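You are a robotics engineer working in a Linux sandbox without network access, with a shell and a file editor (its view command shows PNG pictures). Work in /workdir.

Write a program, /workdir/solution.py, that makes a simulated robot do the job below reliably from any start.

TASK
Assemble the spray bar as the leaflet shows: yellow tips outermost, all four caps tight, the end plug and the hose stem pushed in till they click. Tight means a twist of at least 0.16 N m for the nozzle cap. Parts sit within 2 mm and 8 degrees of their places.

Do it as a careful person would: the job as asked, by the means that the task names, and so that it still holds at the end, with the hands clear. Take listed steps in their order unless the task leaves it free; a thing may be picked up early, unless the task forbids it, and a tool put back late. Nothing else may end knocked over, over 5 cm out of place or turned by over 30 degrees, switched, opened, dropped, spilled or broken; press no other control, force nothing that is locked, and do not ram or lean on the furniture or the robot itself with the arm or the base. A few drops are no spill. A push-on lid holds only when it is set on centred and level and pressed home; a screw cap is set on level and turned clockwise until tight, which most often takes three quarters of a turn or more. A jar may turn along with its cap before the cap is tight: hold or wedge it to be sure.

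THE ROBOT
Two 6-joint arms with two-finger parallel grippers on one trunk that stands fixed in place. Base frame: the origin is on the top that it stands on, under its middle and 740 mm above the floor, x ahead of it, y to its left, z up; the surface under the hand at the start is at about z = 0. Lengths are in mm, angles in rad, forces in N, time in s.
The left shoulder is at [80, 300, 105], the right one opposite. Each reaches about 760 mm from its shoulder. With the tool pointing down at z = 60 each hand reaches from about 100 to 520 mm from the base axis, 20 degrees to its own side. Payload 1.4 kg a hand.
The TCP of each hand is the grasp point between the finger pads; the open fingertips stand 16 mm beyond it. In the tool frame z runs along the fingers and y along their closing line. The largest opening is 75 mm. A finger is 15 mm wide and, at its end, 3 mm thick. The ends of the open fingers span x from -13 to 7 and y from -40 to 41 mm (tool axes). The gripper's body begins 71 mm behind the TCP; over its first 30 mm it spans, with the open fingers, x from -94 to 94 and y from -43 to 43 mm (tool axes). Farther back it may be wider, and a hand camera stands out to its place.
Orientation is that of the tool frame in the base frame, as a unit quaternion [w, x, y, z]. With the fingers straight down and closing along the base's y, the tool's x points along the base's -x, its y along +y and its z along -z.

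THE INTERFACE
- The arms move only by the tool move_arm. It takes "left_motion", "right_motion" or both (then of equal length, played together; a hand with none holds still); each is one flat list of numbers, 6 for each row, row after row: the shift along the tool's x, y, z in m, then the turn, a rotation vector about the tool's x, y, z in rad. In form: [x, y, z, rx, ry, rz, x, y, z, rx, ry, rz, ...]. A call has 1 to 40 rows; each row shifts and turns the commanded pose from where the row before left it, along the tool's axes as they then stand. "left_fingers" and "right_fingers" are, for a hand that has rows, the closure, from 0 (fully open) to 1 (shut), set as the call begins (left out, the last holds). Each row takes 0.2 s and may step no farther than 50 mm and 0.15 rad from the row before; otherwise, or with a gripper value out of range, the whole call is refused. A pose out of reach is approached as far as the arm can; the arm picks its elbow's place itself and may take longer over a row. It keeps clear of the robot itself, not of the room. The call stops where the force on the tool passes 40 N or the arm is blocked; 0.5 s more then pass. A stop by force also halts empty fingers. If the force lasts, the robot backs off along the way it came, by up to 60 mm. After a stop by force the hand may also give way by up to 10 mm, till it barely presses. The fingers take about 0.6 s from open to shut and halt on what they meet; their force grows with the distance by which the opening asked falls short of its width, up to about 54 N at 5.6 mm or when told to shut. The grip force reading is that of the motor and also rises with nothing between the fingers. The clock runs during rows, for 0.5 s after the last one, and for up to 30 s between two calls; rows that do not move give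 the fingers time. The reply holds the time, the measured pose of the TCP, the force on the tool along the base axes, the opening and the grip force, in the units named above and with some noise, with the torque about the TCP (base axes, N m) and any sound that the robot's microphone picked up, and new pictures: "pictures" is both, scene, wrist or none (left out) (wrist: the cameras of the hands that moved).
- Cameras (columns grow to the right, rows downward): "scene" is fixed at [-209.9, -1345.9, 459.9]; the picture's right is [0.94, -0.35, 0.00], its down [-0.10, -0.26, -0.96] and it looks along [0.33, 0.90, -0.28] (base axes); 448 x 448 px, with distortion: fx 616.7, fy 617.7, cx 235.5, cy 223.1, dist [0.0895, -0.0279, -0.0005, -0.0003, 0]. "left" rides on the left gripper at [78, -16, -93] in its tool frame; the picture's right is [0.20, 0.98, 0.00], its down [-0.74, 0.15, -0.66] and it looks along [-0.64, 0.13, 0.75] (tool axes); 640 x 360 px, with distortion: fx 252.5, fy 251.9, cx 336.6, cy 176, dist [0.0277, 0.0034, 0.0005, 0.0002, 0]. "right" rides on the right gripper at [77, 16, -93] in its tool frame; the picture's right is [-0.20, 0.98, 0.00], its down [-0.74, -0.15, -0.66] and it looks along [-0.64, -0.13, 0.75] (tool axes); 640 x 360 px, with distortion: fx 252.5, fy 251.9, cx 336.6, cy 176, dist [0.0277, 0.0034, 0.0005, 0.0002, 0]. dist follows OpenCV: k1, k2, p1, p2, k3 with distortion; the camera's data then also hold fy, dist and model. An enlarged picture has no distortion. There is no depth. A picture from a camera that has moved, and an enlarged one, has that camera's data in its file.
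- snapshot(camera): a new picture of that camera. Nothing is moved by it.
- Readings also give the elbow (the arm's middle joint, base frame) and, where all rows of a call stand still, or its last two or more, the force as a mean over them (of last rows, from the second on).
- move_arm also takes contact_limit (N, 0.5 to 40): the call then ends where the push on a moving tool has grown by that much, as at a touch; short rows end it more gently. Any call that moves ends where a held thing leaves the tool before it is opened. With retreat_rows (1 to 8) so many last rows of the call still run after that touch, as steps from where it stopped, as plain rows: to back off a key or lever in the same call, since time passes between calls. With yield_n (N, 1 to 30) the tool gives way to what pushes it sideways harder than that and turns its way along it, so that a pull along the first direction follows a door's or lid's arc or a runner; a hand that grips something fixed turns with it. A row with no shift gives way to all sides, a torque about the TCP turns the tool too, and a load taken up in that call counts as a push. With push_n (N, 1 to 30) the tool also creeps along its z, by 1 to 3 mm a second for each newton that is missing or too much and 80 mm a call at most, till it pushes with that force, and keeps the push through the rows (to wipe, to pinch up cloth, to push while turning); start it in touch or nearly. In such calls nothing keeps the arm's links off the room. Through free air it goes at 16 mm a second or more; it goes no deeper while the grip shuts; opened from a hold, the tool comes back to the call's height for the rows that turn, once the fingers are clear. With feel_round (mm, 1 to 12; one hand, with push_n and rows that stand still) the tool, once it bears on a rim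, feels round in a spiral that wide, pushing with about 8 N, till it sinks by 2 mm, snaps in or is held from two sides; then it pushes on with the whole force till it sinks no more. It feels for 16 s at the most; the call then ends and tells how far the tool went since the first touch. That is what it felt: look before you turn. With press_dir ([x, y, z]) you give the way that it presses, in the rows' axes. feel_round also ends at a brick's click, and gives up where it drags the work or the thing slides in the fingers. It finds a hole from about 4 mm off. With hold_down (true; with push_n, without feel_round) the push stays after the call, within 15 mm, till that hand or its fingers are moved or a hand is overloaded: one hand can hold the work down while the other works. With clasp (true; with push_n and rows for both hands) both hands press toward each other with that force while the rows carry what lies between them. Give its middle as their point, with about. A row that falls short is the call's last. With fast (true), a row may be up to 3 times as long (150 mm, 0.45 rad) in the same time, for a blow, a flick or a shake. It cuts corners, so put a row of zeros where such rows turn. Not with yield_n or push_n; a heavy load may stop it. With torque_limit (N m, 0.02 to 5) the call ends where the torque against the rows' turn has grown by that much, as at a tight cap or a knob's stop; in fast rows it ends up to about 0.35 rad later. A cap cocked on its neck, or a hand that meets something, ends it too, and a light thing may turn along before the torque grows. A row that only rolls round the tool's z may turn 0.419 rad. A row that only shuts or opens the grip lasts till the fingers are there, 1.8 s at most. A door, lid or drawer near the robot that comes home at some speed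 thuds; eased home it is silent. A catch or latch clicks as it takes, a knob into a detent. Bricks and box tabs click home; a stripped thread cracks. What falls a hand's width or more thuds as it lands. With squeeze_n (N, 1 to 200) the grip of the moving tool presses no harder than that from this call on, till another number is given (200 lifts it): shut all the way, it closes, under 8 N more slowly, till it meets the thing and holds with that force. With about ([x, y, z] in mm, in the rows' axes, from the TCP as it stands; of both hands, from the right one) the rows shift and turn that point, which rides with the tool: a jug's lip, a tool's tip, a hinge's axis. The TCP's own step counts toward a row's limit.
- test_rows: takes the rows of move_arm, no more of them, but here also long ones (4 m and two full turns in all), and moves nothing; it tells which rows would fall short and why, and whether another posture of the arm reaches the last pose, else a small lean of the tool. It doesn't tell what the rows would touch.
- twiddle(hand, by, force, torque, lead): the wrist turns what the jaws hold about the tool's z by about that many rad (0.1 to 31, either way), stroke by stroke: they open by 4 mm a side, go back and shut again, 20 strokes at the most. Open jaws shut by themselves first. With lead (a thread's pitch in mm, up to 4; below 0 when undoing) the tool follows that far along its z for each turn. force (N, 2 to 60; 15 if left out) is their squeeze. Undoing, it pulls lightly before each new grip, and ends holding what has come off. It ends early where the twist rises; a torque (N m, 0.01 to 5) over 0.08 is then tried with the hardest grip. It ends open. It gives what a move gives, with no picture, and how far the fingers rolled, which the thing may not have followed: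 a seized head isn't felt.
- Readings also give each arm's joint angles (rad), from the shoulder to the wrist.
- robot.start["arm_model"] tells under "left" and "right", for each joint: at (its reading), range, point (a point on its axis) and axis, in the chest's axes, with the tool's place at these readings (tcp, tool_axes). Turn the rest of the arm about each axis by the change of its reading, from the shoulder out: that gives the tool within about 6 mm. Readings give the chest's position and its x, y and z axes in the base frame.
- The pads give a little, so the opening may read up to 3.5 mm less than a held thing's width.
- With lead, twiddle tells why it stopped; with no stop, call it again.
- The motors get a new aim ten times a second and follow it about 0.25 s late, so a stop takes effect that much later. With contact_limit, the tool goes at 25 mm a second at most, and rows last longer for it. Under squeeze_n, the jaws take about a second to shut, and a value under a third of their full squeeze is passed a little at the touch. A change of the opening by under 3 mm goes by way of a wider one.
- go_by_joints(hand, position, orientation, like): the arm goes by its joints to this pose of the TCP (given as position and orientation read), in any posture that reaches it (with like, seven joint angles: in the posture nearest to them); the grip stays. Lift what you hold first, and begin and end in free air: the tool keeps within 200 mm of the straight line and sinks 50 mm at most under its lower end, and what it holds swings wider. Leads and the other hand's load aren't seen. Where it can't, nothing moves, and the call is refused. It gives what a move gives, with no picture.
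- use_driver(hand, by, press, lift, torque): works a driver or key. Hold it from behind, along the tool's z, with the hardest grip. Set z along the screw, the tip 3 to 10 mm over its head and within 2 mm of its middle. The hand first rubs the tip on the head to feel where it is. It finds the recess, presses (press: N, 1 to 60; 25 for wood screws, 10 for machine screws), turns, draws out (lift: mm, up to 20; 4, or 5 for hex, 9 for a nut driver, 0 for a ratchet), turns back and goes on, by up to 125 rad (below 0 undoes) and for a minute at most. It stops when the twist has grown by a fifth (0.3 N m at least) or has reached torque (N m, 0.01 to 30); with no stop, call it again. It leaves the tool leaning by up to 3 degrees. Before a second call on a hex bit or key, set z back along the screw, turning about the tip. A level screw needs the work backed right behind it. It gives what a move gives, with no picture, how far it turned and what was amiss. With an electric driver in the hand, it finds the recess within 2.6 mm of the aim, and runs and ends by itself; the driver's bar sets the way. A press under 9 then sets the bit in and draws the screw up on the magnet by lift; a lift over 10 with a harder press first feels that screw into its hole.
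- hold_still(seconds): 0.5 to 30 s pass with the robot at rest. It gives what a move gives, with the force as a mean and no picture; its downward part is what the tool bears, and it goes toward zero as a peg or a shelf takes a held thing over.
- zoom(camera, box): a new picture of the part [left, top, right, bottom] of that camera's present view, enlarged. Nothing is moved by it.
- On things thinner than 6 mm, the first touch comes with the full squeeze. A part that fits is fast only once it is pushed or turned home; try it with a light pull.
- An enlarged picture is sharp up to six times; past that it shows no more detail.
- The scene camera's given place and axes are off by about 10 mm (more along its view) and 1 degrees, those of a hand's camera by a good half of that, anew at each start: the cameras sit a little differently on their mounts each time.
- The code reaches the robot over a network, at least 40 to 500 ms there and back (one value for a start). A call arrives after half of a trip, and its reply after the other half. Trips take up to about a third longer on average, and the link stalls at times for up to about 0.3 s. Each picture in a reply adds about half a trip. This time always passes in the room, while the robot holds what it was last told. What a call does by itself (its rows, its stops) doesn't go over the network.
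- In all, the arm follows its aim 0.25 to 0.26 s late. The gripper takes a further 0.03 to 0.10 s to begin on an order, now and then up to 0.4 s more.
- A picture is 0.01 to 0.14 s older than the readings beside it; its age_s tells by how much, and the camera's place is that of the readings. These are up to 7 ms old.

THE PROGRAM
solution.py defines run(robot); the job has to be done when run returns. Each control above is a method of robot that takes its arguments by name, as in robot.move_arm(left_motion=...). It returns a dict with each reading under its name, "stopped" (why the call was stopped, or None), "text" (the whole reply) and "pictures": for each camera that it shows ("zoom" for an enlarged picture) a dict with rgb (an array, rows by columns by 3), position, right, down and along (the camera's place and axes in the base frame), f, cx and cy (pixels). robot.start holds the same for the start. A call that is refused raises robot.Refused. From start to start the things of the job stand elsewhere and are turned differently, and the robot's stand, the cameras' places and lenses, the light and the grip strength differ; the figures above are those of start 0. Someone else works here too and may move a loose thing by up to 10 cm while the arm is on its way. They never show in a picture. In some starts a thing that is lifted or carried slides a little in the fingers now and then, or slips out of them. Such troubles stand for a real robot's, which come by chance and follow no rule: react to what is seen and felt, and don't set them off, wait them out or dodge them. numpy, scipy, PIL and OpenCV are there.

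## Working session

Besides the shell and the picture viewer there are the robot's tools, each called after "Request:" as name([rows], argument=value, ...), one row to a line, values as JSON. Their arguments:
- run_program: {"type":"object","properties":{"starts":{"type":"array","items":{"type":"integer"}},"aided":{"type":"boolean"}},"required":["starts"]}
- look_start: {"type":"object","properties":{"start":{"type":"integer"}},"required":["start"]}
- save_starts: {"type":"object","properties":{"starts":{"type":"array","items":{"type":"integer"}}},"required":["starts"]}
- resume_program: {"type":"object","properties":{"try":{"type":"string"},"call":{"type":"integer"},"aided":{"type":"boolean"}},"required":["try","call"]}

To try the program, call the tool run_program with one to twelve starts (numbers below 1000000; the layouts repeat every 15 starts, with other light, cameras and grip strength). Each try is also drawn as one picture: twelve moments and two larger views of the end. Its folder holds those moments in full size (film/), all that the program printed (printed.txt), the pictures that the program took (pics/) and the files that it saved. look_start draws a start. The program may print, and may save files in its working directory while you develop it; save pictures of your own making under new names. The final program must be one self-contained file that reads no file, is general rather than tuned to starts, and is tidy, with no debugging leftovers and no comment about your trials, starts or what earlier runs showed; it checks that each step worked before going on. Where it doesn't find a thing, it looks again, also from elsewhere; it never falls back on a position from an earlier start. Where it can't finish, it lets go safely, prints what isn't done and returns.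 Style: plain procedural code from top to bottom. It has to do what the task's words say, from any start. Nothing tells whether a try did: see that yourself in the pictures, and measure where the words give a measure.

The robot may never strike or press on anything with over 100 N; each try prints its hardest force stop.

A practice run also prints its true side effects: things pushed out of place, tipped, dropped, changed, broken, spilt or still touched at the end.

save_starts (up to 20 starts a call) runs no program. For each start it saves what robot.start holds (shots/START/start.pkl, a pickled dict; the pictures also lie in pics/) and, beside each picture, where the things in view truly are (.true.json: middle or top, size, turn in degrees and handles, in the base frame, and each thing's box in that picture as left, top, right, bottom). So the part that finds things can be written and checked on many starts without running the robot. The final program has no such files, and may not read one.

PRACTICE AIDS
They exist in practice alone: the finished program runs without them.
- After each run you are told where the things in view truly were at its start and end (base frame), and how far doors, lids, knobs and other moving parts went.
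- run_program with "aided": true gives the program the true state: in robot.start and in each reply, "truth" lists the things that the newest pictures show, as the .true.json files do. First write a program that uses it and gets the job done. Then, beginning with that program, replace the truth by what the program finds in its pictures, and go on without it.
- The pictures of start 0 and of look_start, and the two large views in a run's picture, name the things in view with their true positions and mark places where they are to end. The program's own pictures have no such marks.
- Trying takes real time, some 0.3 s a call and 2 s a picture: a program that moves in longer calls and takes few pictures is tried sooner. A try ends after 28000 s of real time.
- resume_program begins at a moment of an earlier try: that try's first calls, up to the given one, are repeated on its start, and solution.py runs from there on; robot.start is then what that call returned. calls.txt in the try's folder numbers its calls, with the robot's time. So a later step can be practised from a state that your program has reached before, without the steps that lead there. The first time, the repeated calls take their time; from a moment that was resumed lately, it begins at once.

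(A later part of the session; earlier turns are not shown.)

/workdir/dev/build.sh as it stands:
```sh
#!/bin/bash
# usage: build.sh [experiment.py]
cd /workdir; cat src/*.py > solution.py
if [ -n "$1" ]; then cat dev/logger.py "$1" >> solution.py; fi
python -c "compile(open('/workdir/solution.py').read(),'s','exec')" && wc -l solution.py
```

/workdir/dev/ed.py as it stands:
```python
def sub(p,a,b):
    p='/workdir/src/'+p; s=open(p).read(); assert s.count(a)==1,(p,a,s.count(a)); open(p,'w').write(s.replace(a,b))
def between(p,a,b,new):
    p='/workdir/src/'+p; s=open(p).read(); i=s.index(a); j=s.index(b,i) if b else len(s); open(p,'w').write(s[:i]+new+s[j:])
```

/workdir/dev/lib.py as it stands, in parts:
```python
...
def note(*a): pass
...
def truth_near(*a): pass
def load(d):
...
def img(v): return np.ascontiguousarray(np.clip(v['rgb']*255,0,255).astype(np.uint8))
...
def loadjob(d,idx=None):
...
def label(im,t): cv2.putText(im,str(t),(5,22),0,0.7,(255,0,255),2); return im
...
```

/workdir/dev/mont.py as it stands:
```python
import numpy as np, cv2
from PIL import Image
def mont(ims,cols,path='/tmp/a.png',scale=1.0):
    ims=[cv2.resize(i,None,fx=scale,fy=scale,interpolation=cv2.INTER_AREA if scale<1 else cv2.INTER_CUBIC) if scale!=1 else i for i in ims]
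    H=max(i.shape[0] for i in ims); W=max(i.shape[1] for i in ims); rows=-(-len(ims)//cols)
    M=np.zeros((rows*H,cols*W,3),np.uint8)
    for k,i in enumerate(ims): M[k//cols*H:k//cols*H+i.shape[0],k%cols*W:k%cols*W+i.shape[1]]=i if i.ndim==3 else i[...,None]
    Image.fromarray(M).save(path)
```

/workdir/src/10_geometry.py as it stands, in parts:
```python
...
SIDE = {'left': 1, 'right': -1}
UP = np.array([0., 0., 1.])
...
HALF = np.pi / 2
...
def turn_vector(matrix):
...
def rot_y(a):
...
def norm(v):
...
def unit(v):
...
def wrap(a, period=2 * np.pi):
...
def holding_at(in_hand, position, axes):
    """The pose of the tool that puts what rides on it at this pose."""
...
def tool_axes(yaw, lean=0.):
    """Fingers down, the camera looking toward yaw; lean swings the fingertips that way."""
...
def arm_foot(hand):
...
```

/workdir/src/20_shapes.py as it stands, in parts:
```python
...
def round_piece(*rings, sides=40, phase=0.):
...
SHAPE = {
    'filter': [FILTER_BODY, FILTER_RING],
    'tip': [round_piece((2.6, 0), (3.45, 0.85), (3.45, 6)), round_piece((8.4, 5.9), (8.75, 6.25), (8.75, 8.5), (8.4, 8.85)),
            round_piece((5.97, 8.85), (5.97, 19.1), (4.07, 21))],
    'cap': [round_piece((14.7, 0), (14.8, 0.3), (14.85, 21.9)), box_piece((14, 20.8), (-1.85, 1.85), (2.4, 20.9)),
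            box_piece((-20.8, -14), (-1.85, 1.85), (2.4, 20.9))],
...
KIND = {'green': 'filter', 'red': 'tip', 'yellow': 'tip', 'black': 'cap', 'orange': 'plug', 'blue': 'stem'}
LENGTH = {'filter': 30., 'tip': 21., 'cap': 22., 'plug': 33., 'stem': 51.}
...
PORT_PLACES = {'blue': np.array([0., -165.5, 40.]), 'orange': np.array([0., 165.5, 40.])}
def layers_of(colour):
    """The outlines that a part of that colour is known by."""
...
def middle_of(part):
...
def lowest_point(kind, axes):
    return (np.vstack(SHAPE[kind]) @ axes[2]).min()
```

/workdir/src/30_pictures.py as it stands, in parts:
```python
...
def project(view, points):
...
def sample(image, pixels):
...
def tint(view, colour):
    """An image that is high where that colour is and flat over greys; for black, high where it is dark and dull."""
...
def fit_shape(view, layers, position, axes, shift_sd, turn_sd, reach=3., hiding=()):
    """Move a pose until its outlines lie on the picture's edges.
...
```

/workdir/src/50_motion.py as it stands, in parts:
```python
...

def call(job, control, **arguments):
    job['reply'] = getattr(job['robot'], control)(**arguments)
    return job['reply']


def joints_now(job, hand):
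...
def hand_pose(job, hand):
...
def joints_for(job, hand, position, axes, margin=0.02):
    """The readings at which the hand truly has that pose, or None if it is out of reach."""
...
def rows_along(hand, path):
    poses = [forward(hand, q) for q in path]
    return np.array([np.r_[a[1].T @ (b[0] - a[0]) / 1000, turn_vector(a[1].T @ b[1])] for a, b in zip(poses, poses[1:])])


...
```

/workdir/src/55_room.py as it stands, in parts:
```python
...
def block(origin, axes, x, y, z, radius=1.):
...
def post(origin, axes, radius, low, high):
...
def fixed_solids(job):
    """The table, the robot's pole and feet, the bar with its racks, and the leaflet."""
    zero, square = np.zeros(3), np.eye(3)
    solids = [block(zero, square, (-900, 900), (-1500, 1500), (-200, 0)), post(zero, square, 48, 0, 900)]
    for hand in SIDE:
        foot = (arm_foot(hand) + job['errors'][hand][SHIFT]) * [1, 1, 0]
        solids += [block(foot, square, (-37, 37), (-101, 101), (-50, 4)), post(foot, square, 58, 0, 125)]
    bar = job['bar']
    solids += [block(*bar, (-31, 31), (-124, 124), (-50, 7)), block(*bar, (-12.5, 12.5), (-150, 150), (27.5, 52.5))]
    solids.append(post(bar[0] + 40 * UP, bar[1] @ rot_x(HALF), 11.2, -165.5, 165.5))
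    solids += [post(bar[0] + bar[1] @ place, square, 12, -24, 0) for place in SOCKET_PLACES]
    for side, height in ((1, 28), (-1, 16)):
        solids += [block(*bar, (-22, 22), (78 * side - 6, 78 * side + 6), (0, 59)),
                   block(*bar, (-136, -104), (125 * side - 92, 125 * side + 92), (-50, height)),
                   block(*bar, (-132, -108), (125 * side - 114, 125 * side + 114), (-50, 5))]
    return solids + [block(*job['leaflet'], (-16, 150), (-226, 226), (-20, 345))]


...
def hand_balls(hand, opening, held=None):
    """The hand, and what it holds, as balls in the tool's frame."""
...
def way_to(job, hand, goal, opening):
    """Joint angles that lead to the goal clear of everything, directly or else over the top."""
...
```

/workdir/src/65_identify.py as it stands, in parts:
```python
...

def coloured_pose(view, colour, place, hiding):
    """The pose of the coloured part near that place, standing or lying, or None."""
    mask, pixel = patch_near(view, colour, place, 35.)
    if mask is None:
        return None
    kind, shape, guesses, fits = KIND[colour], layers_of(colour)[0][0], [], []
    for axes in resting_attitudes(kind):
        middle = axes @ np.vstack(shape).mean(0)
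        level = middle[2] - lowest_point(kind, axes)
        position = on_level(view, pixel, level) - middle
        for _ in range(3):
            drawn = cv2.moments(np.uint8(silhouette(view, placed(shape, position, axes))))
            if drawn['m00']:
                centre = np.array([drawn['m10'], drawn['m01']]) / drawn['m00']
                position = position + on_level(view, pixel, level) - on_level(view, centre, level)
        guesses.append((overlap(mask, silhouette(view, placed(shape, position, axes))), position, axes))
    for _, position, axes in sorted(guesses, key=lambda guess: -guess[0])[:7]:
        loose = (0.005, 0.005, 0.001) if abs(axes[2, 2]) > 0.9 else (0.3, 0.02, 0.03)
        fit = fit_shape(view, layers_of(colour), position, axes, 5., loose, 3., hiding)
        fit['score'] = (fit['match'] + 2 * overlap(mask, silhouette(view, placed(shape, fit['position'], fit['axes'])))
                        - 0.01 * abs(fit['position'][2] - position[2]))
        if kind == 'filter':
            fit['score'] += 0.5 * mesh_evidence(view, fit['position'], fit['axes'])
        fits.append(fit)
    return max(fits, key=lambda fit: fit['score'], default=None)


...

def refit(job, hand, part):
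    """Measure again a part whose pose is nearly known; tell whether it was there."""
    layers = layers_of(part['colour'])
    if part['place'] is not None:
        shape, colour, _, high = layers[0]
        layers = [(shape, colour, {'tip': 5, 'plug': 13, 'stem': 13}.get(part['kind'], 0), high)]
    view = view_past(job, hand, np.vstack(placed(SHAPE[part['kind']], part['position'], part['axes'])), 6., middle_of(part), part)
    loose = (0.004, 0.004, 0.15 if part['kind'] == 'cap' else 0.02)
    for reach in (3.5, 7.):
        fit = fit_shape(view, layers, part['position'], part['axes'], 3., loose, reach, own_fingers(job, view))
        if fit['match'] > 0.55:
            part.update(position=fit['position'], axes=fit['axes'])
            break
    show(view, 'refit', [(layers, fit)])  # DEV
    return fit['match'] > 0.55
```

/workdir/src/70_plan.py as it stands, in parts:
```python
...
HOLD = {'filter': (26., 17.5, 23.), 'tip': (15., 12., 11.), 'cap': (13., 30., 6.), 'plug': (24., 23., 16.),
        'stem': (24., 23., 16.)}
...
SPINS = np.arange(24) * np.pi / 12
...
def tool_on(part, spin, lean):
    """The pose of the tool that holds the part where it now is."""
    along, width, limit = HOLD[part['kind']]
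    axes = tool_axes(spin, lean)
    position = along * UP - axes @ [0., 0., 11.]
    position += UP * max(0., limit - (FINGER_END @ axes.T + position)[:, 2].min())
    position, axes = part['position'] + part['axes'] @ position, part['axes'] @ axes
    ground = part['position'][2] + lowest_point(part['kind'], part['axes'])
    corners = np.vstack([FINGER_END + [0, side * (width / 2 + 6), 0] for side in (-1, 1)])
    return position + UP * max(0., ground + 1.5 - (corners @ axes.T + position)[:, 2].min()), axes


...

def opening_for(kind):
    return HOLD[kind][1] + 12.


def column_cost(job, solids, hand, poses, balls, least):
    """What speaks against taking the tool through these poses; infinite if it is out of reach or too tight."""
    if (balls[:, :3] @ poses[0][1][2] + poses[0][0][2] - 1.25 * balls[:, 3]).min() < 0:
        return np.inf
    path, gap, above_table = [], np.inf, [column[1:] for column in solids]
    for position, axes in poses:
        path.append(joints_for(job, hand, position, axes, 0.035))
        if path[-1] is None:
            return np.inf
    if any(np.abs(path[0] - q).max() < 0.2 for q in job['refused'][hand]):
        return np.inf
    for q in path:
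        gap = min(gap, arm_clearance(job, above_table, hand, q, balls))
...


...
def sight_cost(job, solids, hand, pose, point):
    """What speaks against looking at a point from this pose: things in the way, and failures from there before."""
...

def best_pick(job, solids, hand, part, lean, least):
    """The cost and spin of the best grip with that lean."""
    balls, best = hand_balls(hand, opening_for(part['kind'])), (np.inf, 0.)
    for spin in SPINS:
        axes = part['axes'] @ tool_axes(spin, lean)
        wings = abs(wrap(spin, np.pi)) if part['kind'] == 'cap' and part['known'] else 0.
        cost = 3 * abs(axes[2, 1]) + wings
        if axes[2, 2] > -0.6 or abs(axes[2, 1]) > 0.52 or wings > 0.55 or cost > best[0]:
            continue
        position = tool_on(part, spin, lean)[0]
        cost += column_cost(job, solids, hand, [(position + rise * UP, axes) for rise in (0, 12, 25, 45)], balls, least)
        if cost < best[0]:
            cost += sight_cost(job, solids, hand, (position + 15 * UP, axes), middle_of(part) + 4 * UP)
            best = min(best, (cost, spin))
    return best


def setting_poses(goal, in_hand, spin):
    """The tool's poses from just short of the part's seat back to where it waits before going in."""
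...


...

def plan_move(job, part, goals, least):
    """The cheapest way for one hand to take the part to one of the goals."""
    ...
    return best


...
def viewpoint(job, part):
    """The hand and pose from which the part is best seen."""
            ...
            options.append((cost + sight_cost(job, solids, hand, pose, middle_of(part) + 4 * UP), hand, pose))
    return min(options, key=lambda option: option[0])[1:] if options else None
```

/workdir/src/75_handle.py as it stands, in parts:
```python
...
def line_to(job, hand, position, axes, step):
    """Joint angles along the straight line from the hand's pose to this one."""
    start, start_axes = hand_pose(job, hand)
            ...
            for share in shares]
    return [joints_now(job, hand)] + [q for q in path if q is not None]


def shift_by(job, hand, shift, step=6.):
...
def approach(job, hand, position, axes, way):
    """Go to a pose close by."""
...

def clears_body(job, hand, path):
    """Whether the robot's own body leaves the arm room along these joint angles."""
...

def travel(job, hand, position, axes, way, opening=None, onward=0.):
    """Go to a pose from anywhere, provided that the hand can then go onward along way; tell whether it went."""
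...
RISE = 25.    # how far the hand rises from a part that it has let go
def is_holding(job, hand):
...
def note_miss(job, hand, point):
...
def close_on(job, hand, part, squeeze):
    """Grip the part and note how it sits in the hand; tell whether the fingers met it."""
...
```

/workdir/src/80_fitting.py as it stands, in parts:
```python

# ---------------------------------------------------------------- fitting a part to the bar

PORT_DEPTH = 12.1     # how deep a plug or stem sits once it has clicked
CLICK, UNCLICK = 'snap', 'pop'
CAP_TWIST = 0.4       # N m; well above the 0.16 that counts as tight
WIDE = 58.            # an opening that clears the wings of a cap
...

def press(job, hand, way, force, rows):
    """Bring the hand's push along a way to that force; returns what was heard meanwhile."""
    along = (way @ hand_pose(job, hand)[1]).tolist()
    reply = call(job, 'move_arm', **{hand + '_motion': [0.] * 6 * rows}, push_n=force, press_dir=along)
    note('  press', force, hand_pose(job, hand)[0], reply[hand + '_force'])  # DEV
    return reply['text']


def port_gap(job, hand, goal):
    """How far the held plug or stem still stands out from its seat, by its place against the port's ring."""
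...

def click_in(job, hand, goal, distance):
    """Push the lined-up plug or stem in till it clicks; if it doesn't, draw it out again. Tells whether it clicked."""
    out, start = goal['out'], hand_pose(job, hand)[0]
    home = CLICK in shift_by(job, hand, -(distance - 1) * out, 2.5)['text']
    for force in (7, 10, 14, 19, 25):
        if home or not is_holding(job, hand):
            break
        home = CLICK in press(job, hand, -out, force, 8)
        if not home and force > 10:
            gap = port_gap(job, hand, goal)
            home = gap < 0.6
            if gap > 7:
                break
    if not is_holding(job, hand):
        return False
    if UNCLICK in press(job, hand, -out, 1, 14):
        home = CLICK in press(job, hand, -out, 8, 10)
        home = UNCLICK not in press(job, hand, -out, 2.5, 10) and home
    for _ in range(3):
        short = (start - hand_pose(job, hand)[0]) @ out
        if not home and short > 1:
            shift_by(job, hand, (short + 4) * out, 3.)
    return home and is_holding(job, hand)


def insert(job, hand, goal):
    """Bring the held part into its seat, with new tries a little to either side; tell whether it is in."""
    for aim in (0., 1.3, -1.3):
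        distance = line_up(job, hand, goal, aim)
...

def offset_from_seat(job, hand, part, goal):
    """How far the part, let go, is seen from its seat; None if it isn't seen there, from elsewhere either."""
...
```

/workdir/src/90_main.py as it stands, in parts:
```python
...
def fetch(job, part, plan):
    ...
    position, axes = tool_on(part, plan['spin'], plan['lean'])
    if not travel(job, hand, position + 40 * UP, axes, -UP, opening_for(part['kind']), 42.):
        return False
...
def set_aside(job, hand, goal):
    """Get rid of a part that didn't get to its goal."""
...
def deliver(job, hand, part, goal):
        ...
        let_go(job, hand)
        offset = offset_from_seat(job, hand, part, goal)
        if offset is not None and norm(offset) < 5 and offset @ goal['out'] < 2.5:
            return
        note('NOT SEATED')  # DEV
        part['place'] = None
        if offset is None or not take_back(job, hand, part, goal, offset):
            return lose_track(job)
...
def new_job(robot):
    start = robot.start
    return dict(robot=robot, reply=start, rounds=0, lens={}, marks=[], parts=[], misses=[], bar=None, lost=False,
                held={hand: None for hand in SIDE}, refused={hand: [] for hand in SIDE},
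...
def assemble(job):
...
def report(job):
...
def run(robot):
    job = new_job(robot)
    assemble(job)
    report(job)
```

View /tmp/m.png

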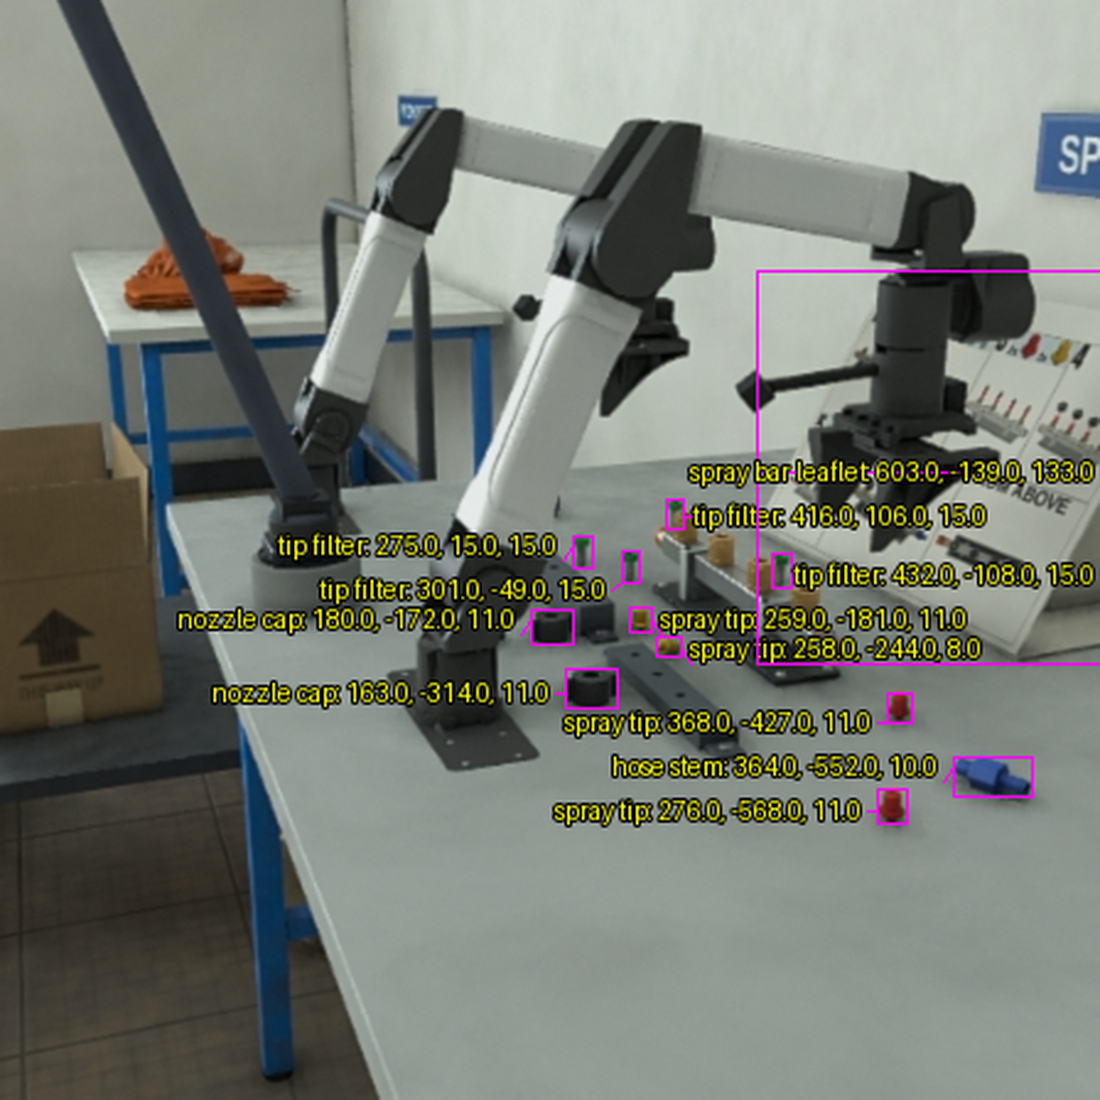

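```bash
cd /workdir && cat runs/01[79]_*/notes.txt | grep -o "heard[^']*" | sort | uniq -c; cat runs/*/notes.txt | grep -E "heard.*(pop)" | head -5 | cut -c1-250; grep -E "examined" runs/019_start15/notes.txt | cut -c1-200 | sed -n 1,16p; python - <<'EOF'
import json,numpy as np
c=json.load(open('/workdir/start0/pics/000_scene.json')); print(c)
p=np.array(c['position']);R=np.array([c['right'],c['down'],c['along']]).T
for u in [(295,500),(75,0),(305,570),(252,570),(300,520),(268,520),(60,0),(100,0)]:
    u=np.array(u)/1100*448; d=R@np.r_[(u[0]-c['cx'])/c['f'],(u[1]-c['cy'])/c['f'],1]; print((p-d*p[1]/d[1]).round())
EOF
```

```text
      2 heard: pop
     29 heard: snap
436    >> ['heard: pop']
397    >> ['heard: pop']
382    >> ['heard: pop']
512    >> ['heard: pop']
437    >> ['heard: pop']
23  examined (array([424.4, 108. ,   0.4]), array([0., 0., 1.]), 1.0) [('filter', [416, 106, 15], 0)]
44  examined (array([282.8,  18.8,   0.3]), array([0., 0., 1.]), 1.0) [('filter', [275, 15, 15], 0)]
66  examined (array([309.7, -44.7,   0. ]), array([ 0., -0.,  1.]), 1.0) [('filter', [301, -49, 15], 0)]
89  examined (array([ 440.9, -102.9,   -1.2]), array([0., 0., 1.]), 1.0) [('filter', [432, -108, 15], 0)]
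107  examined (array([ 259.3, -242.4,   11.6]), array([ 1. ,  0.1, -0.2]), 1.0) [('ay tip', [258, -244, 8], 104)]
110  examined (array([ 259.5, -241.8,   11.5]), array([ 1. ,  0.1, -0.2]), 1.0) [('ay tip', [258, -244, 8], 104)]
128  examined (array([ 452. , -246.8,    8.8]), array([ 0. , -1. , -0.2]), 1.0) [('ay tip', [440, -262, 8], 104)]
131  examined (array([ 451.8, -246.7,    9. ]), array([ 0. , -1. , -0.2]), 1.0) [('ay tip', [440, -262, 8], 104)]
134  examined (array([ 451.8, -246.7,    9.1]), array([ 0. , -1. , -0.2]), 1.0) [('ay tip', [440, -262, 8], 104)]
137  examined (array([ 451.8, -246.7,    9.1]), array([ 0. , -1. , -0.2]), 1.0) [('ay tip', [440, -262, 8], 104)]
140  examined (array([ 452.1, -246.6,    8.9]), array([ 0. , -1. , -0.2]), 1.0) [('ay tip', [440, -262, 8], 104)]
143  examined (array([ 266.4, -172.2,    8.9]), array([ 0.5, -0.8, -0.2]), 0.9) [('ay tip', [259, -181, 11], 0)]
146  examined (array([ 269.8, -177.6,    0.8]), array([0., 0., 1.]), 0.98) [('ay tip', [259, -181, 11], 0)]
149  examined (array([ 267.2, -172.9,    7.7]), array([ 0.4, -0.9, -0.3]), 0.97) [('ay tip', [259, -181, 11], 0)]
152  examined (array([ 269.6, -177.4,    0.8]), array([0., 0., 1.]), 0.97) [('ay tip', [259, -181, 11], 0)]
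155  examined (array([ 266.3, -172.3,    9.2]), array([ 0.5, -0.8, -0.3]), 0.91) [('ay tip', [259, -181, 11], 0)]
{'position': [-209.9, -1345.9, 459.9], 'right': [0.9382, -0.346, 0.0], 'down': [-0.0977, -0.2648, -0.9593], 'along': [0.332, 0.9001, -0.2822], 'f': 616.7, 'cx': 235.5, 'cy': 223.1, 'fy': 617.7, 'dist': [0.0895, -0.0279, -0.0005, -0.0003, 0], 'model': 'radial', 'age_s': 0.091}
[ 11.   0. 111.]
[-143.    0.  538.]
[17.  0. 44.]
[-32.   0.  49.]
[14.  0. 92.]
[-15.   0.  95.]
[-154.    0.  538.]
[-123.    0.  539.]
```

```bash
cd /workdir && cat > /tmp/t.py <<'EOF'
exec(open('dev/lib.py').read())
idx={107,128,143,146,149,152}
L,V,job=loadjob('019_start15',idx)
ims=[label(img(v),v['i']) for v in V]
import cv2
rows=[np.hstack(ims[:3]),np.hstack(ims[3:])]
cv2.imwrite('/tmp/m.png',np.vstack(rows)[...,::-1])
EOF
python /tmp/t.py
```

```text
(no output)
```

View /tmp/m.png

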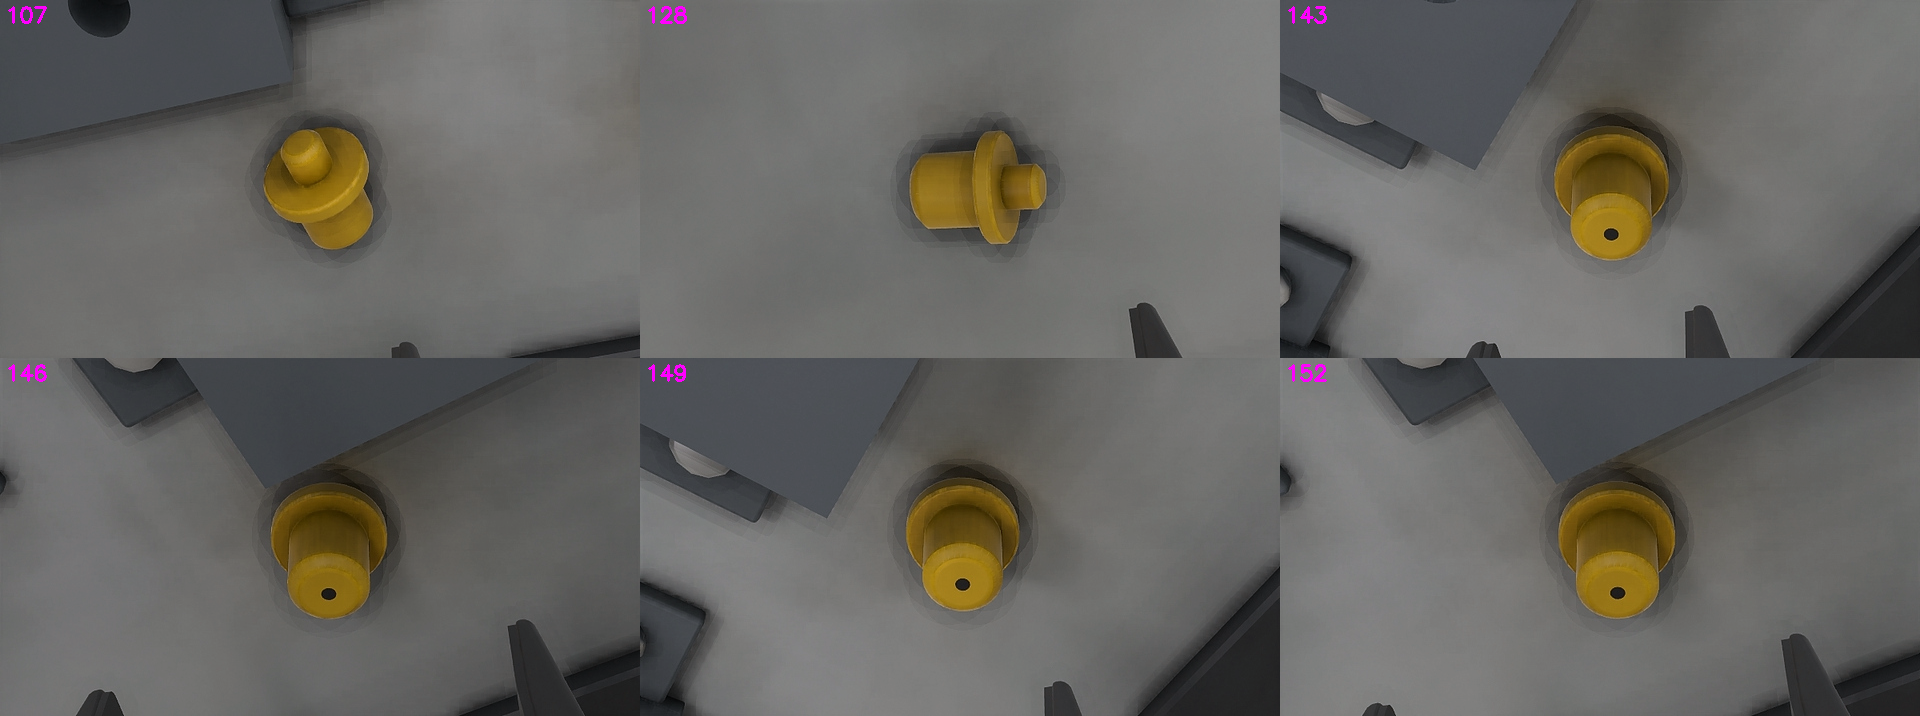

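```bash
cd /workdir && cat > /tmp/p.py <<'EOF'
exec(open('dev/ed.py').read())
# D: orifice
sub('65_identify.py','''def coloured_pose(view, colour, place, hiding):''','''def orifice_fits(view, colour, position, axes):
    """Whether the dark orifice of a tip shows if its end faces the camera, and only then."""
    end = position + LENGTH['tip'] * axes[:, 2]
    facing = unit(view['place'] - end) @ axes[:, 2]
    middle, ring = (sample(tint(view, colour), project(view, end + round_piece((radius, 0), sides=8) @ axes.T))
                    for radius in (0.5, 2.5))
    return abs(facing) < 0.4 or (facing > 0) == (middle.min() < 0.5 * np.median(ring))


def coloured_pose(view, colour, place, hiding):''')
sub('65_identify.py','''        fits.append(fit)
    return max(fits, key=lambda fit: fit['score']''','''        if kind == 'tip':
            fit['score'] += 0.4 * orifice_fits(view, colour, fit['position'], fit['axes'])
        fits.append(fit)
    return max(fits, key=lambda fit: fit['score']''')
# mast
sub('55_room.py','''    solids = [block(zero, square, (-900, 900), (-1500, 1500), (-200, 0)), post(zero, square, 48, 0, 900)]
''','''    solids = [block(zero, square, (-900, 900), (-1500, 1500), (-200, 0)), post(zero, square, 48, 0, 65),
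              post(90 * UP, rot_y(-0.33), 28, -40, 800)]
''')
EOF
python /tmp/p.py; grep -n "fixed_solids" src/*.py; cat dev/stat.py
cat > /tmp/t.py <<'EOF'
exec(open('dev/lib.py').read())
import os,re
from multiprocessing import Pool
def one(d):
    d=os.path.basename(d); F=pickle.load(open(f'runs/{d}/fits.pkl','rb'))
    F=[f for f in F if f['name']=='examine' and f['colours'] and f['colours'][0] in('red','yellow')]
    L,V,job=loadjob(d,{f['i'] for f in F}); V={v['i']:v for v in V}; out=[]
    notes={int(l.split()[0]):l for l in open(f'runs/{d}/notes.txt') if 'examined' in l}
    for f in F:
        v=V[f['i']]; v['place'],v['axes']=f['place'],f['axes']; v['hidden']=cv2.imdecode(f['hidden'],0)
        mid=f['fit']['position']+10.5*f['fit']['axes'][:,2]
        fit=coloured_pose(v,f['colours'][0],mid,[])
        tr=re.findall(r"'ay tip', \[[^\]]*\], (\d+)",notes[f['i']])
        t=np.degrees(np.arccos(fit['axes'][2,2])) if fit else -1
        out.append((d,f['i'],round(t),tr,fit and orifice_fits(v,f['colours'][0],fit['position'],fit['axes']),fit and round(fit['match'],2)))
    return out
R=sum(Pool(4).map(one,sorted(glob.glob('runs/01[79]_*'))),[])
print(len(R))
for r in R:
    if not r[4] or not any(abs(int(t)-r[2])<25 for t in r[3]): print(r)
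EOF
nproc; time python /tmp/t.py
```

```text
src/55_room.py:15:def fixed_solids(job):
src/55_room.py:48:    solids = fixed_solids(job) + [s for part in job['parts'] if part is not without for s in part_solids(part)]
src/62_find.py:74:    solids = [np.array(column) for column in zip(*fixed_solids(job)[-1:], *(
src/62_find.py:97:    solids = [np.array(column) for column in zip(*fixed_solids(job)[1:])]
import sys,glob,re,numpy as np,collections
bad=[]; n=collections.Counter(); S=collections.defaultdict(list)
for a in sys.argv[1:]:
  for d in sorted(glob.glob('/workdir/runs/'+a)):
    for l in open(d+'/notes.txt'):
        m=re.match(r'(\d+) +examined \(array\(\[(.*?)\]\), array\(\[(.*?)\]\), ([\d.]+)\) \[\(\'(.*?)\', (\[.*?\]), (\d+)\)\]$',l)
        if m and float(m.group(4))>0.55:
            ax=eval('['+m.group(3)+']'); n[m.group(5)]+=1
            if abs(np.degrees(np.arccos(np.clip(ax[2],-1,1)))-int(m.group(7)))>20: bad.append((d[-11:],m.group(1),m.group(5),ax,m.group(7)))
        m=re.match(r'(\d+) +seated (\w+) \[(.*?)\] (.*)',l)
        if m: S['port' if 'plug' in l or 'stem' in l else 'socket'].append([float(x) for x in m.group(3).split()]+[m.group(2)=='True'])
print(n); print(*bad,sep='\n')
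for k,v in S.items(): v=np.array(v); print(k,len(v),v.min(0),v.max(0),v.std(0).round(2))
2
141
real	0m46.049s
user	1m18.975s
sys	0m1.916s
```

```bash
cd /workdir && cat > /tmp/t.py <<'EOF'
exec(open('dev/lib.py').read())
import os,re
from multiprocessing import Pool
def one(d):
    d=os.path.basename(d); F={f['i']:f for f in pickle.load(open(f'runs/{d}/fits.pkl','rb')) if f['name']=='refit'}
    S={}
    for l in open(f'runs/{d}/notes.txt'):
        m=re.match(r'(\d+) +seated (\w+) \[(.*?)\] (.*)',l)
        if m and int(m.group(1)) in F: S[int(m.group(1))]=np.array([float(x) for x in m.group(3).split()])
    L,V,job=loadjob(d,set(S)); V={v['i']:v for v in V}; out=[]
    for i,off in S.items():
        f=F[i]; v=V[i]; v['place'],v['axes']=f['place'],f['axes']; v['hidden']=cv2.imdecode(f['hidden'],0)
        colour=f['colours'][0]; kind=KIND[colour]; start=f['fit']['position']-off; axes=f['fit']['axes']; o=axes[:,2]
        shape,_,_,high=layers_of(colour)[0]; layers=[(shape,colour,{'tip':5,'plug':13,'stem':13}.get(kind,0),high)]
        row=[kind,d[-7:],i,off@o]
        for lat in (1.,0.3):
          for shift in (0,5):
            fit=fit_shape(v,layers,start-shift*o,axes,lat+(3-lat)*np.abs(o),(0.004,0.004,0.02),3.5,[])
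            if fit['match']<=0.55: fit=fit_shape(v,layers,start-shift*o,axes,lat+(3-lat)*np.abs(o),(0.004,0.004,0.02),7,[])
            row+=[(fit['position']-start)@o,fit['match']]
        out.append(row)
    return out
R=sum(Pool(2).map(one,sorted(glob.glob('runs/01[79]_*'))),[])
for kind in ('filter','tip','plug','stem'):
    A=np.array([r[3:] for r in R if r[0]==kind]); print(kind,len(A)); print(A.min(0),A.max(0),A.std(0),sep='\n')
for r in R:
    if r[0] in('plug','stem'): print(r[:3],np.array(r[3:]))
EOF
time python /tmp/t.py
```

```text
filter 80
[-1.   -0.99  0.86 -3.89  0.23 -0.97  0.86 -4.3   0.33]
[ 0.7   0.67  1.   10.08  1.    0.76  1.    0.36  1.  ]
[0.28 0.28 0.02 4.44 0.26 0.27 0.02 1.46 0.26]
tip 73
[-1.6  -1.63  0.95 -1.67  0.95 -1.46  0.95 -1.5   0.86]
[2.4  2.34 1.   2.32 1.   2.02 1.   2.01 1.  ]
[0.48 0.47 0.01 0.48 0.01 0.45 0.01 0.46 0.02]
plug 14
[-1.9  -1.9   0.95 -6.6   0.47 -1.73  0.95 -7.65  0.49]
[0.5  0.52 1.   0.51 1.   0.45 1.   0.45 1.  ]
[0.73 0.72 0.01 1.61 0.16 0.66 0.02 1.84 0.13]
stem 15
[-3.39 -3.4   0.67 -5.65  0.57 -3.09  0.61 -5.65  0.59]
[5.19 4.69 1.   1.77 1.   3.93 1.   0.57 1.  ]
[2.35 2.   0.08 2.13 0.16 1.71 0.09 1.98 0.15]
['plug', 'start13', 431] [0.5  0.52 0.99 0.51 0.98 0.45 0.98 0.45 0.98]
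['stem', 'start13', 480] [-3.39 -3.4   0.94 -3.41  0.95 -3.09  0.9  -3.08  0.89]
['plug', 'start14', 368] [-0.1  -0.13  0.99 -0.13  0.96 -0.25  0.99 -0.26  0.98]
['stem', 'start14', 391] [-2.6  -2.59  0.93 -2.59  0.93 -2.42  0.92 -2.43  0.92]
['plug', '_start2', 400] [-0.6  -0.65  0.99 -0.67  0.99 -0.68  0.99 -0.69  0.99]
['stem', '_start2', 426] [-1.9  -1.91  0.93 -1.92  0.93 -1.76  0.9  -1.77  0.92]
['plug', '_start3', 493] [-1.9  -1.9   0.99 -1.91  0.99 -1.73  0.99 -1.76  0.99]
['stem', '_start3', 514] [ 0.7   0.67  0.9  -5.17  0.65  0.75  0.92 -5.11  0.66]
['plug', '_start8', 486] [ 0.5   0.5   1.   -6.6   0.47  0.42  1.   -7.65  0.49]
['stem', '_start8', 509] [0.5  0.41 0.98 0.37 1.   0.27 0.98 0.25 1.  ]
['plug', '_start9', 404] [-1.7  -1.69  1.   -1.69  1.   -1.59  0.99 -1.59  0.97]
['stem', '_start9', 425] [ 0.4   0.39  0.92 -4.79  0.64  0.36  0.92 -4.93  0.64]
['plug', 'start16', 491] [-1.1  -0.98  1.   -1.65  1.   -0.85  1.   -0.94  1.  ]
['stem', 'start16', 514] [-0.3  -0.3   1.   -0.34  1.   -0.41  1.   -0.43  1.  ]
['plug', 'start17', 460] [-1.3  -1.28  0.98 -1.29  0.98 -1.31  0.98 -1.32  0.98]
['stem', 'start17', 557] [-0.3  -0.21  1.   -0.3   1.   -0.12  1.   -0.15  1.  ]
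['plug', 'start18', 418] [-0.9  -0.88  0.97 -1.49  0.56 -0.85  0.96 -0.85  0.94]
['stem', 'start18', 442] [ 0.8   0.82  0.91 -5.65  0.75  0.79  0.91 -5.65  0.75]
['plug', 'start19', 391] [-1.2  -1.24  1.   -1.25  1.   -1.24  1.   -1.24  1.  ]
['stem', 'start19', 441] [-1.3  -1.35  0.95 -1.36  0.95 -1.32  0.95 -1.32  0.94]
['plug', 'start20', 438] [ 0.1   0.07  0.99  0.07  0.99 -0.01  0.99 -0.01  0.99]
['stem', 'start20', 462] [-2.4  -2.4   0.93 -2.4   0.93 -2.11  0.88 -2.14  0.88]
['plug', 'start22', 473] [-0.9  -0.93  0.95 -0.94  0.95 -1.02  0.95 -1.01  0.95]
['stem', 'start22', 503] [5.19 2.12 0.92 1.77 0.98 0.62 1.   0.57 1.  ]
['plug', 'start24', 414] [-0.7  -0.7   0.96 -0.71  0.95 -0.66  0.96 -0.67  0.95]
['stem', 'start24', 439] [ 4.6   4.69  0.67 -1.99  0.57  3.93  0.61 -2.19  0.59]
['stem', 'start24', 455] [ 0.7   0.75  0.96 -5.2   0.61  0.84  0.96 -5.11  0.62]
['plug', 'start25', 436] [-1.2  -1.18  0.97 -1.19  0.97 -1.15  0.97 -1.15  0.99]
['stem', 'start25', 462] [-1.8  -1.81  0.99 -1.82  0.99 -1.8   0.99 -1.81  0.99]
real	0m32.389s
user	0m54.188s
sys	0m3.102s
```

```bash
cd /workdir && awk '$1>=424' runs/019_start24/notes.txt | cut -c1-200; python dev/m.py 3 019_start24:432-440,455 019_start22:503 017_start13:480
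```

```text
424   pick miss [0.6 0.3 0.1]
426   at grip [ 0.9 -0.8  0. ]
427   gripped 22.0 26.5 [-0.6 -0.   9.9]
431   held [ 1.7 -0.4  1.4] [-0.4  0.3 -1.2] 0.78 73
431   goal [ 338.4 -213.8   39.6] 0.68 41
431   aside [-0.  0. -0.] gap 21.2 askew 0.9
433   held [ 0.   0.1 -0.2] [ 0.6 -0.1  1.1] 0.77 73
433   goal [ 338.7 -214.3   39.5] 0.62 35
433   aside [-0.3  0.   0.4] gap 3.6 askew 0.6
435    >> ['heard: snap']
435   press 7 [ 338.  -243.3   48.4] [0.8, -7.6, 1.1]
436   press 1 [ 337.6 -243.6   48.4] [-0.4, -3.5, 0.0]
437    >> ['heard: pop']
439   seated True [-0.8 -4.6 -2.5] [('e stem', [340, -244, 37], 99)]
439 NOT SEATED
441   gripped 21.9 27.9 [-6.   0.  10.8]
445   held [-0.4 -0.5  0.4] [0.1 3.9 2.5] 0.88 62
445   goal [ 338.5 -214.4   39.5] 0.67 39
445   aside [-0.   0.  -2.6] gap 23.0 askew 3.7
447   held [ 0.   0.1 -0.5] [ 0.3  1.2 -2.8] 0.78 55
447   goal [ 338.7 -214.3   39.2] 0.76 42
447   aside [ 0.3 -0.   1.4] gap 4.2 askew 1.5
449   held [ 0.2  0.1 -0.3] [ 0.1  0.6 -0.3] 0.84 59
449   goal [ 339.  -214.4   39.6] 0.95 52
449   aside [-0.1  0.  -0.2] gap 4.9 askew 0.6
451    >> ['heard: snap']
451   press 7 [ 338.2 -235.5   52.1] [-0.2, -6.3, 2.3]
452   press 1 [ 338.1 -235.8   52.1] [0.3, -3.0, 1.3]
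455   seated True [-0.3 -0.7  0.7] [('e stem', [340, -239, 40], 90)]
6
```

View /tmp/m.png

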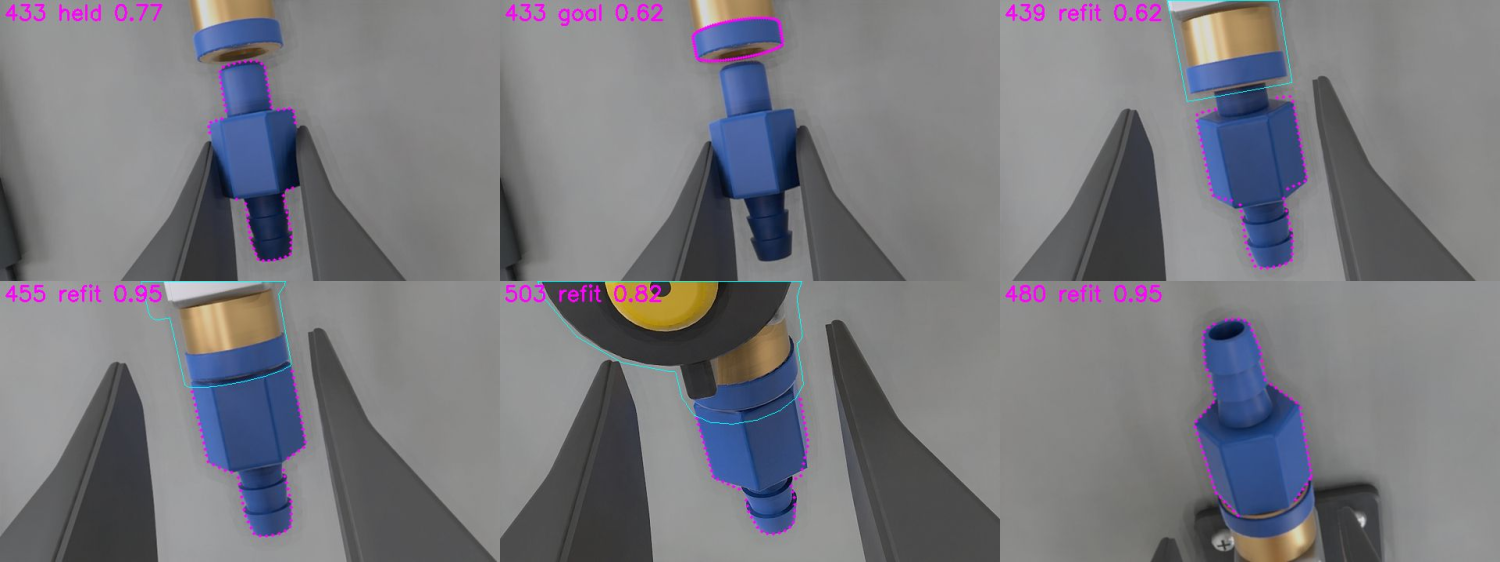

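```bash
cd /workdir && cat > /tmp/p.py <<'EOF'
exec(open('dev/ed.py').read())
# sounds
sub('50_motion.py','''def call(job, control, **arguments):
    job['reply'] = getattr(job['robot'], control)(**arguments)
    return job['reply']
''','''def move(job, **arguments):
    """Move the arms, keep the readings, and note whether a latch was last heard to take or to give."""
    job['reply'] = job['robot'].move_arm(**arguments)
    took, gave = (job['reply']['text'].rfind(sound) for sound in ('snap', 'pop'))
    if took != gave:
        job['clicked'] = took > gave
    return job['reply']
''')
sub('50_motion.py',"call(job, 'move_arm', ","move(job, ")
sub('75_handle.py',"call(job, 'move_arm', ","move(job, ")
sub('80_fitting.py',"CLICK, UNCLICK = 'snap', 'pop'\n","")
between('80_fitting.py','def press(','def port_gap','''def press(job, hand, way, force, rows):
    """Bring the hand's push along a way to that force."""
    along = (way @ hand_pose(job, hand)[1]).tolist()
    move(job, **{hand + '_motion': [0.] * 6 * rows}, push_n=force, press_dir=along)
    note('  press', force, hand_pose(job, hand)[0], job['reply'][hand + '_force'])  # DEV


''')
between('80_fitting.py','def click_in(','def insert(','''def click_in(job, hand, goal, distance):
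    """Push the lined-up plug or stem in till it clicks; if it doesn't, draw it out again. Tells whether it clicked."""
    out, start, job['clicked'] = goal['out'], hand_pose(job, hand)[0], False
    shift_by(job, hand, -(distance - 1) * out, 2.5)
    for force in (7, 10, 14, 19, 25):
        if job['clicked'] or not is_holding(job, hand):
            break
        press(job, hand, -out, force, 8)
        if not job['clicked'] and force > 10:
            gap = port_gap(job, hand, goal)
            job['clicked'] = gap < 0.6
            if gap > 7:
                break
    if not is_holding(job, hand):
        return False
    was_home = job['clicked']
    press(job, hand, -out, 1, 14)
    if was_home and not job['clicked']:
        press(job, hand, -out, 8, 10)
        press(job, hand, -out, 2.5, 10)
    for _ in range(3):
        short = (start - hand_pose(job, hand)[0]) @ out
        if not job['clicked'] and short > 1:
            shift_by(job, hand, (short + 4) * out, 3.)
    return job['clicked'] and is_holding(job, hand)


''')
between('80_fitting.py','def offset_from_seat(','# ----------------','''def seen_at_seat(job, hand, part, goal):
    """Measure where the part stays once it is let go, if need be from elsewhere; tell whether it was seen."""
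    found = refit(job, hand, part, 0.5 + 2.5 * np.abs(goal['out']))
    if not found:
        note_miss(job, hand, middle_of(part))
        start, elsewhere = hand_pose(job, hand), viewpoint(job, part)
        if elsewhere and travel(job, elsewhere[0], *elsewhere[1], -UP, 50.):
            found = refit(job, elsewhere[0], part)
            travel(job, hand, *start, -UP, HOLD[part['kind']][1] + 12)
    note('  seated', found, part['position'] - goal['position'], truth_near(job, middle_of(part)))  # DEV
    return found


def take_back(job, hand, part, goal):
    """Grip the part that was just let go and draw it out of its seat again; tell whether it is in the hand."""
    position, axes = holding_at(part['in hand'], part['position'], part['axes'])
    approach(job, hand, position + RISE * UP, axes, -UP)
    shift_by(job, hand, position - hand_pose(job, hand)[0], 3.)
    if close_on(job, hand, part, 30):
        shift_by(job, hand, (goal['entry'] + 10) * goal['out'], 3.)
    return is_holding(job, hand)


''')
sub('65_identify.py','def refit(job, hand, part):','def refit(job, hand, part, shift_sd=3.):')
sub('65_identify.py',"part['axes'], 3., loose, reach","part['axes'], shift_sd, loose, reach")
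sub('90_main.py','''        offset = offset_from_seat(job, hand, part, goal)
        if offset is not None and norm(offset) < 5 and offset @ goal['out'] < 2.5:
            return
''','''        seen = seen_at_seat(job, hand, part, goal)
        near = (part['position'] - goal['position']) @ goal['out'] < 3.5 and norm(part['position'] - goal['position']) < 7
        if near and (job['clicked'] if goal['place'] in PORT_PLACES else seen):
            return
''')
sub('90_main.py',"if offset is None or not take_back(job, hand, part, goal, offset):","if not seen or not take_back(job, hand, part, goal):")
sub('90_main.py',"bar=None, lost=False,","bar=None, lost=False, clicked=False,")

# planning
sub('20_shapes.py','''    return (np.vstack(SHAPE[kind]) @ axes[2]).min()
''','''    return (np.vstack(SHAPE[kind]) @ axes[2]).min()


def ground_under(part):
    return part['position'][2] + lowest_point(part['kind'], part['axes'])
''')
sub('70_plan.py','''    ground = part['position'][2] + lowest_point(part['kind'], part['axes'])
''','')
sub('70_plan.py',"max(0., ground + 1.5 -","max(0., ground_under(part) + 1.5 -")
between('70_plan.py','def opening_for(','def column_cost','''def wing_angle(part, spin):
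    """How far a grip is turned from the one that has a cap's wings midway between the fingers."""
    return abs(wrap(spin, np.pi)) if part['kind'] == 'cap' and part['known'] else 0.


def opening_for(part, spin):
    return max(HOLD[part['kind']][1], 42 * np.sin(wing_angle(part, spin) + 0.1)) + 12.


def clears_body(job, hand, path):
    """Whether the robot's own body leaves the arm room along these joint angles."""
    rows = rows_along(hand, path[:-1:len(path) // 35 + 1] + path[-1:])
    return "robot's body" not in job['robot'].test_rows(**{hand + '_motion': rows.ravel().tolist()})['text']


def is_allowed(job, hand, position, axes):
    """Whether the hand may take a pose; close to the robot's body only the robot can tell."""
    if position[0] > 125 and norm((position - arm_foot(hand))[:2]) > 190:
        return True
    q = joints_for(job, hand, position, axes)
    if clears_body(job, hand, way_to(job, hand, q, 0.)):
        return True
    job['refused'][hand].append(q)
    return False


''')
sub('70_plan.py',"np.abs(path[0] - q).max() < 0.2","np.abs(path[0] - q).max() < 0.08")
between('70_plan.py','def best_pick(','def setting_poses','''def best_pick(job, solids, hand, part, lean, least):
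    """The cost and spin of the best grip with that lean."""
    options = []
    for spin in SPINS:
        axes = part['axes'] @ tool_axes(spin, lean)
        if axes[2, 2] > -0.6 or abs(axes[2, 1]) > 0.52:
            continue
        position = tool_on(part, spin, lean)[0] - min(0., ground_under(part)) * UP
        column = [(position + rise * UP, axes) for rise in (0, 12, 25, 45)]
        cost = column_cost(job, solids, hand, column, hand_balls(hand, opening_for(part, spin)), least)
        if cost < np.inf:
            cost += 3 * abs(axes[2, 1]) + np.interp(wing_angle(part, spin), (0, 0.55, 0.8, 1.3, HALF), (0, 0.55, 6, 6, 4))
            cost += sight_cost(job, solids, hand, (position + 15 * UP, axes), middle_of(part) + 4 * UP)
            options.append((cost, spin, column[0]))
    return next((option[:2] for option in sorted(options) if is_allowed(job, hand, *option[2])), (np.inf, 0.))


''')
sub('70_plan.py',"    return min(options, key=lambda option: option[0])[1:] if options else None\n\n\n","""    options.sort(key=lambda option: option[0])
    return next(((hand, pose) for _, hand, pose in options if is_allowed(job, hand, *pose)), None)
""")
between('75_handle.py','def clears_body(','def travel(','')
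sub('90_main.py',"opening_for(part['kind']), 42.)","opening_for(part, plan['spin']), 42.)")
EOF
python /tmp/p.py; grep -n "call(job\|opening_for\|CLICK" src/*.py; tail -5 src/70_plan.py; cat dev/d.py
```

```text
src/70_plan.py:35:def opening_for(part, spin):
src/70_plan.py:97:        cost = column_cost(job, solids, hand, column, hand_balls(hand, opening_for(part, spin)), least)
src/90_main.py:45:    if not travel(job, hand, position + 40 * UP, axes, -UP, opening_for(part, plan['spin']), 42.):
        cost = back / 25 + 2 * lean + column_cost(job, solids, hand, [pose], hand_balls(hand, 50.), 6.)
        if cost < np.inf:
            options.append((cost + sight_cost(job, solids, hand, pose, middle_of(part) + 4 * UP), hand, pose))
    options.sort(key=lambda option: option[0])
    return next(((hand, pose) for _, hand, pose in options if is_allowed(job, hand, *pose)), None)
import sys,glob,re
for a in sys.argv[1:]:
  for d in sorted(glob.glob('/workdir/runs/'+a)):
    print('=====',d.split('/')[-1]); N=open(d+'/notes.txt').read().split('\n'); plan=None; ex=None; out=[]
    for l in N:
        l=re.sub(r'array\(|\s+(?=\])|(?<=\[)\s+','',l); l=re.sub(r'\s+',' ',l).replace('])',']').replace('., ',',').replace(', ',',')
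        odd=False
        if 'PLAN' in l: plan=l; ex=None; odd=bool(re.search(r",None,|\((9|\d\d)\.\d,'",l)); 
        if 'examined' in l: ex=l
        if re.search('MISS|LOST|NOT|laid|left the|thud|pop|crack|blocked|force on|reach|cap done False|regrip False|seated False|Refus|REFUSED|WARN',l): odd=True
        m=re.search(r'set in (\S+)',l)
        if m and float(m.group(1))>3: odd=True
        m=re.search(r' held \[(.*?)\] \[(.*?)\] (\S+)',l)
        if m and (max(abs(float(x)) for x in m.group(1).split())>3 or max(abs(float(x)) for x in m.group(2).split()[:2])>4 or float(m.group(3))<0.6): odd=True
        if 'press 14' in l: odd=True
        if odd:
            if plan and plan!=l: out.append(plan)
            if ex: out.append(ex)
            plan=ex=None; out.append(l)
    lim=int(__import__('os').environ.get('N',40))
    print('\n'.join(x[:170] for x in out[:lim]))
    if len(out)>lim: print('...',len(out)-lim,'more')
```

```bash
cd /workdir && cat > /tmp/p.py <<'EOF'
exec(open('dev/ed.py').read())
sub('75_handle.py',"    return [joints_now(job, hand)] + [q for q in path if q is not None]\n","    return [joints_now(job, hand), *itertools.takewhile(lambda q: q is not None, path)]\n")
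sub('75_handle.py','''"""Joint angles along the straight line from the hand's pose to this one."""''','''"""Joint angles along the straight line from the hand's pose to this one, as far as it is in reach."""''')
sub('50_motion.py','''    return np.array([np.r_[a[1].T @ (b[0] - a[0]) / 1000, turn_vector(a[1].T @ b[1])] for a, b in zip(poses, poses[1:])])
''','''    rows = [np.r_[a[1].T @ (b[0] - a[0]) / 1000, turn_vector(a[1].T @ b[1])] for a, b in zip(poses, poses[1:])]
    return np.reshape(rows, (-1, 6))
''')
sub('90_main.py','''    job = new_job(robot)
    assemble(job)
    report(job)''','''    job = new_job(robot)
    try:
        assemble(job)
    except robot.Refused as refusal:
        print('The robot refused a move:', refusal)
        for hand in SIDE:
            set_aside(job, hand, dict(position=hand_pose(job, hand)[0], out=UP))
    report(job)''')
EOF
python /tmp/p.py; dev/build.sh dev/full.py
```

```text
2094 solution.py
```

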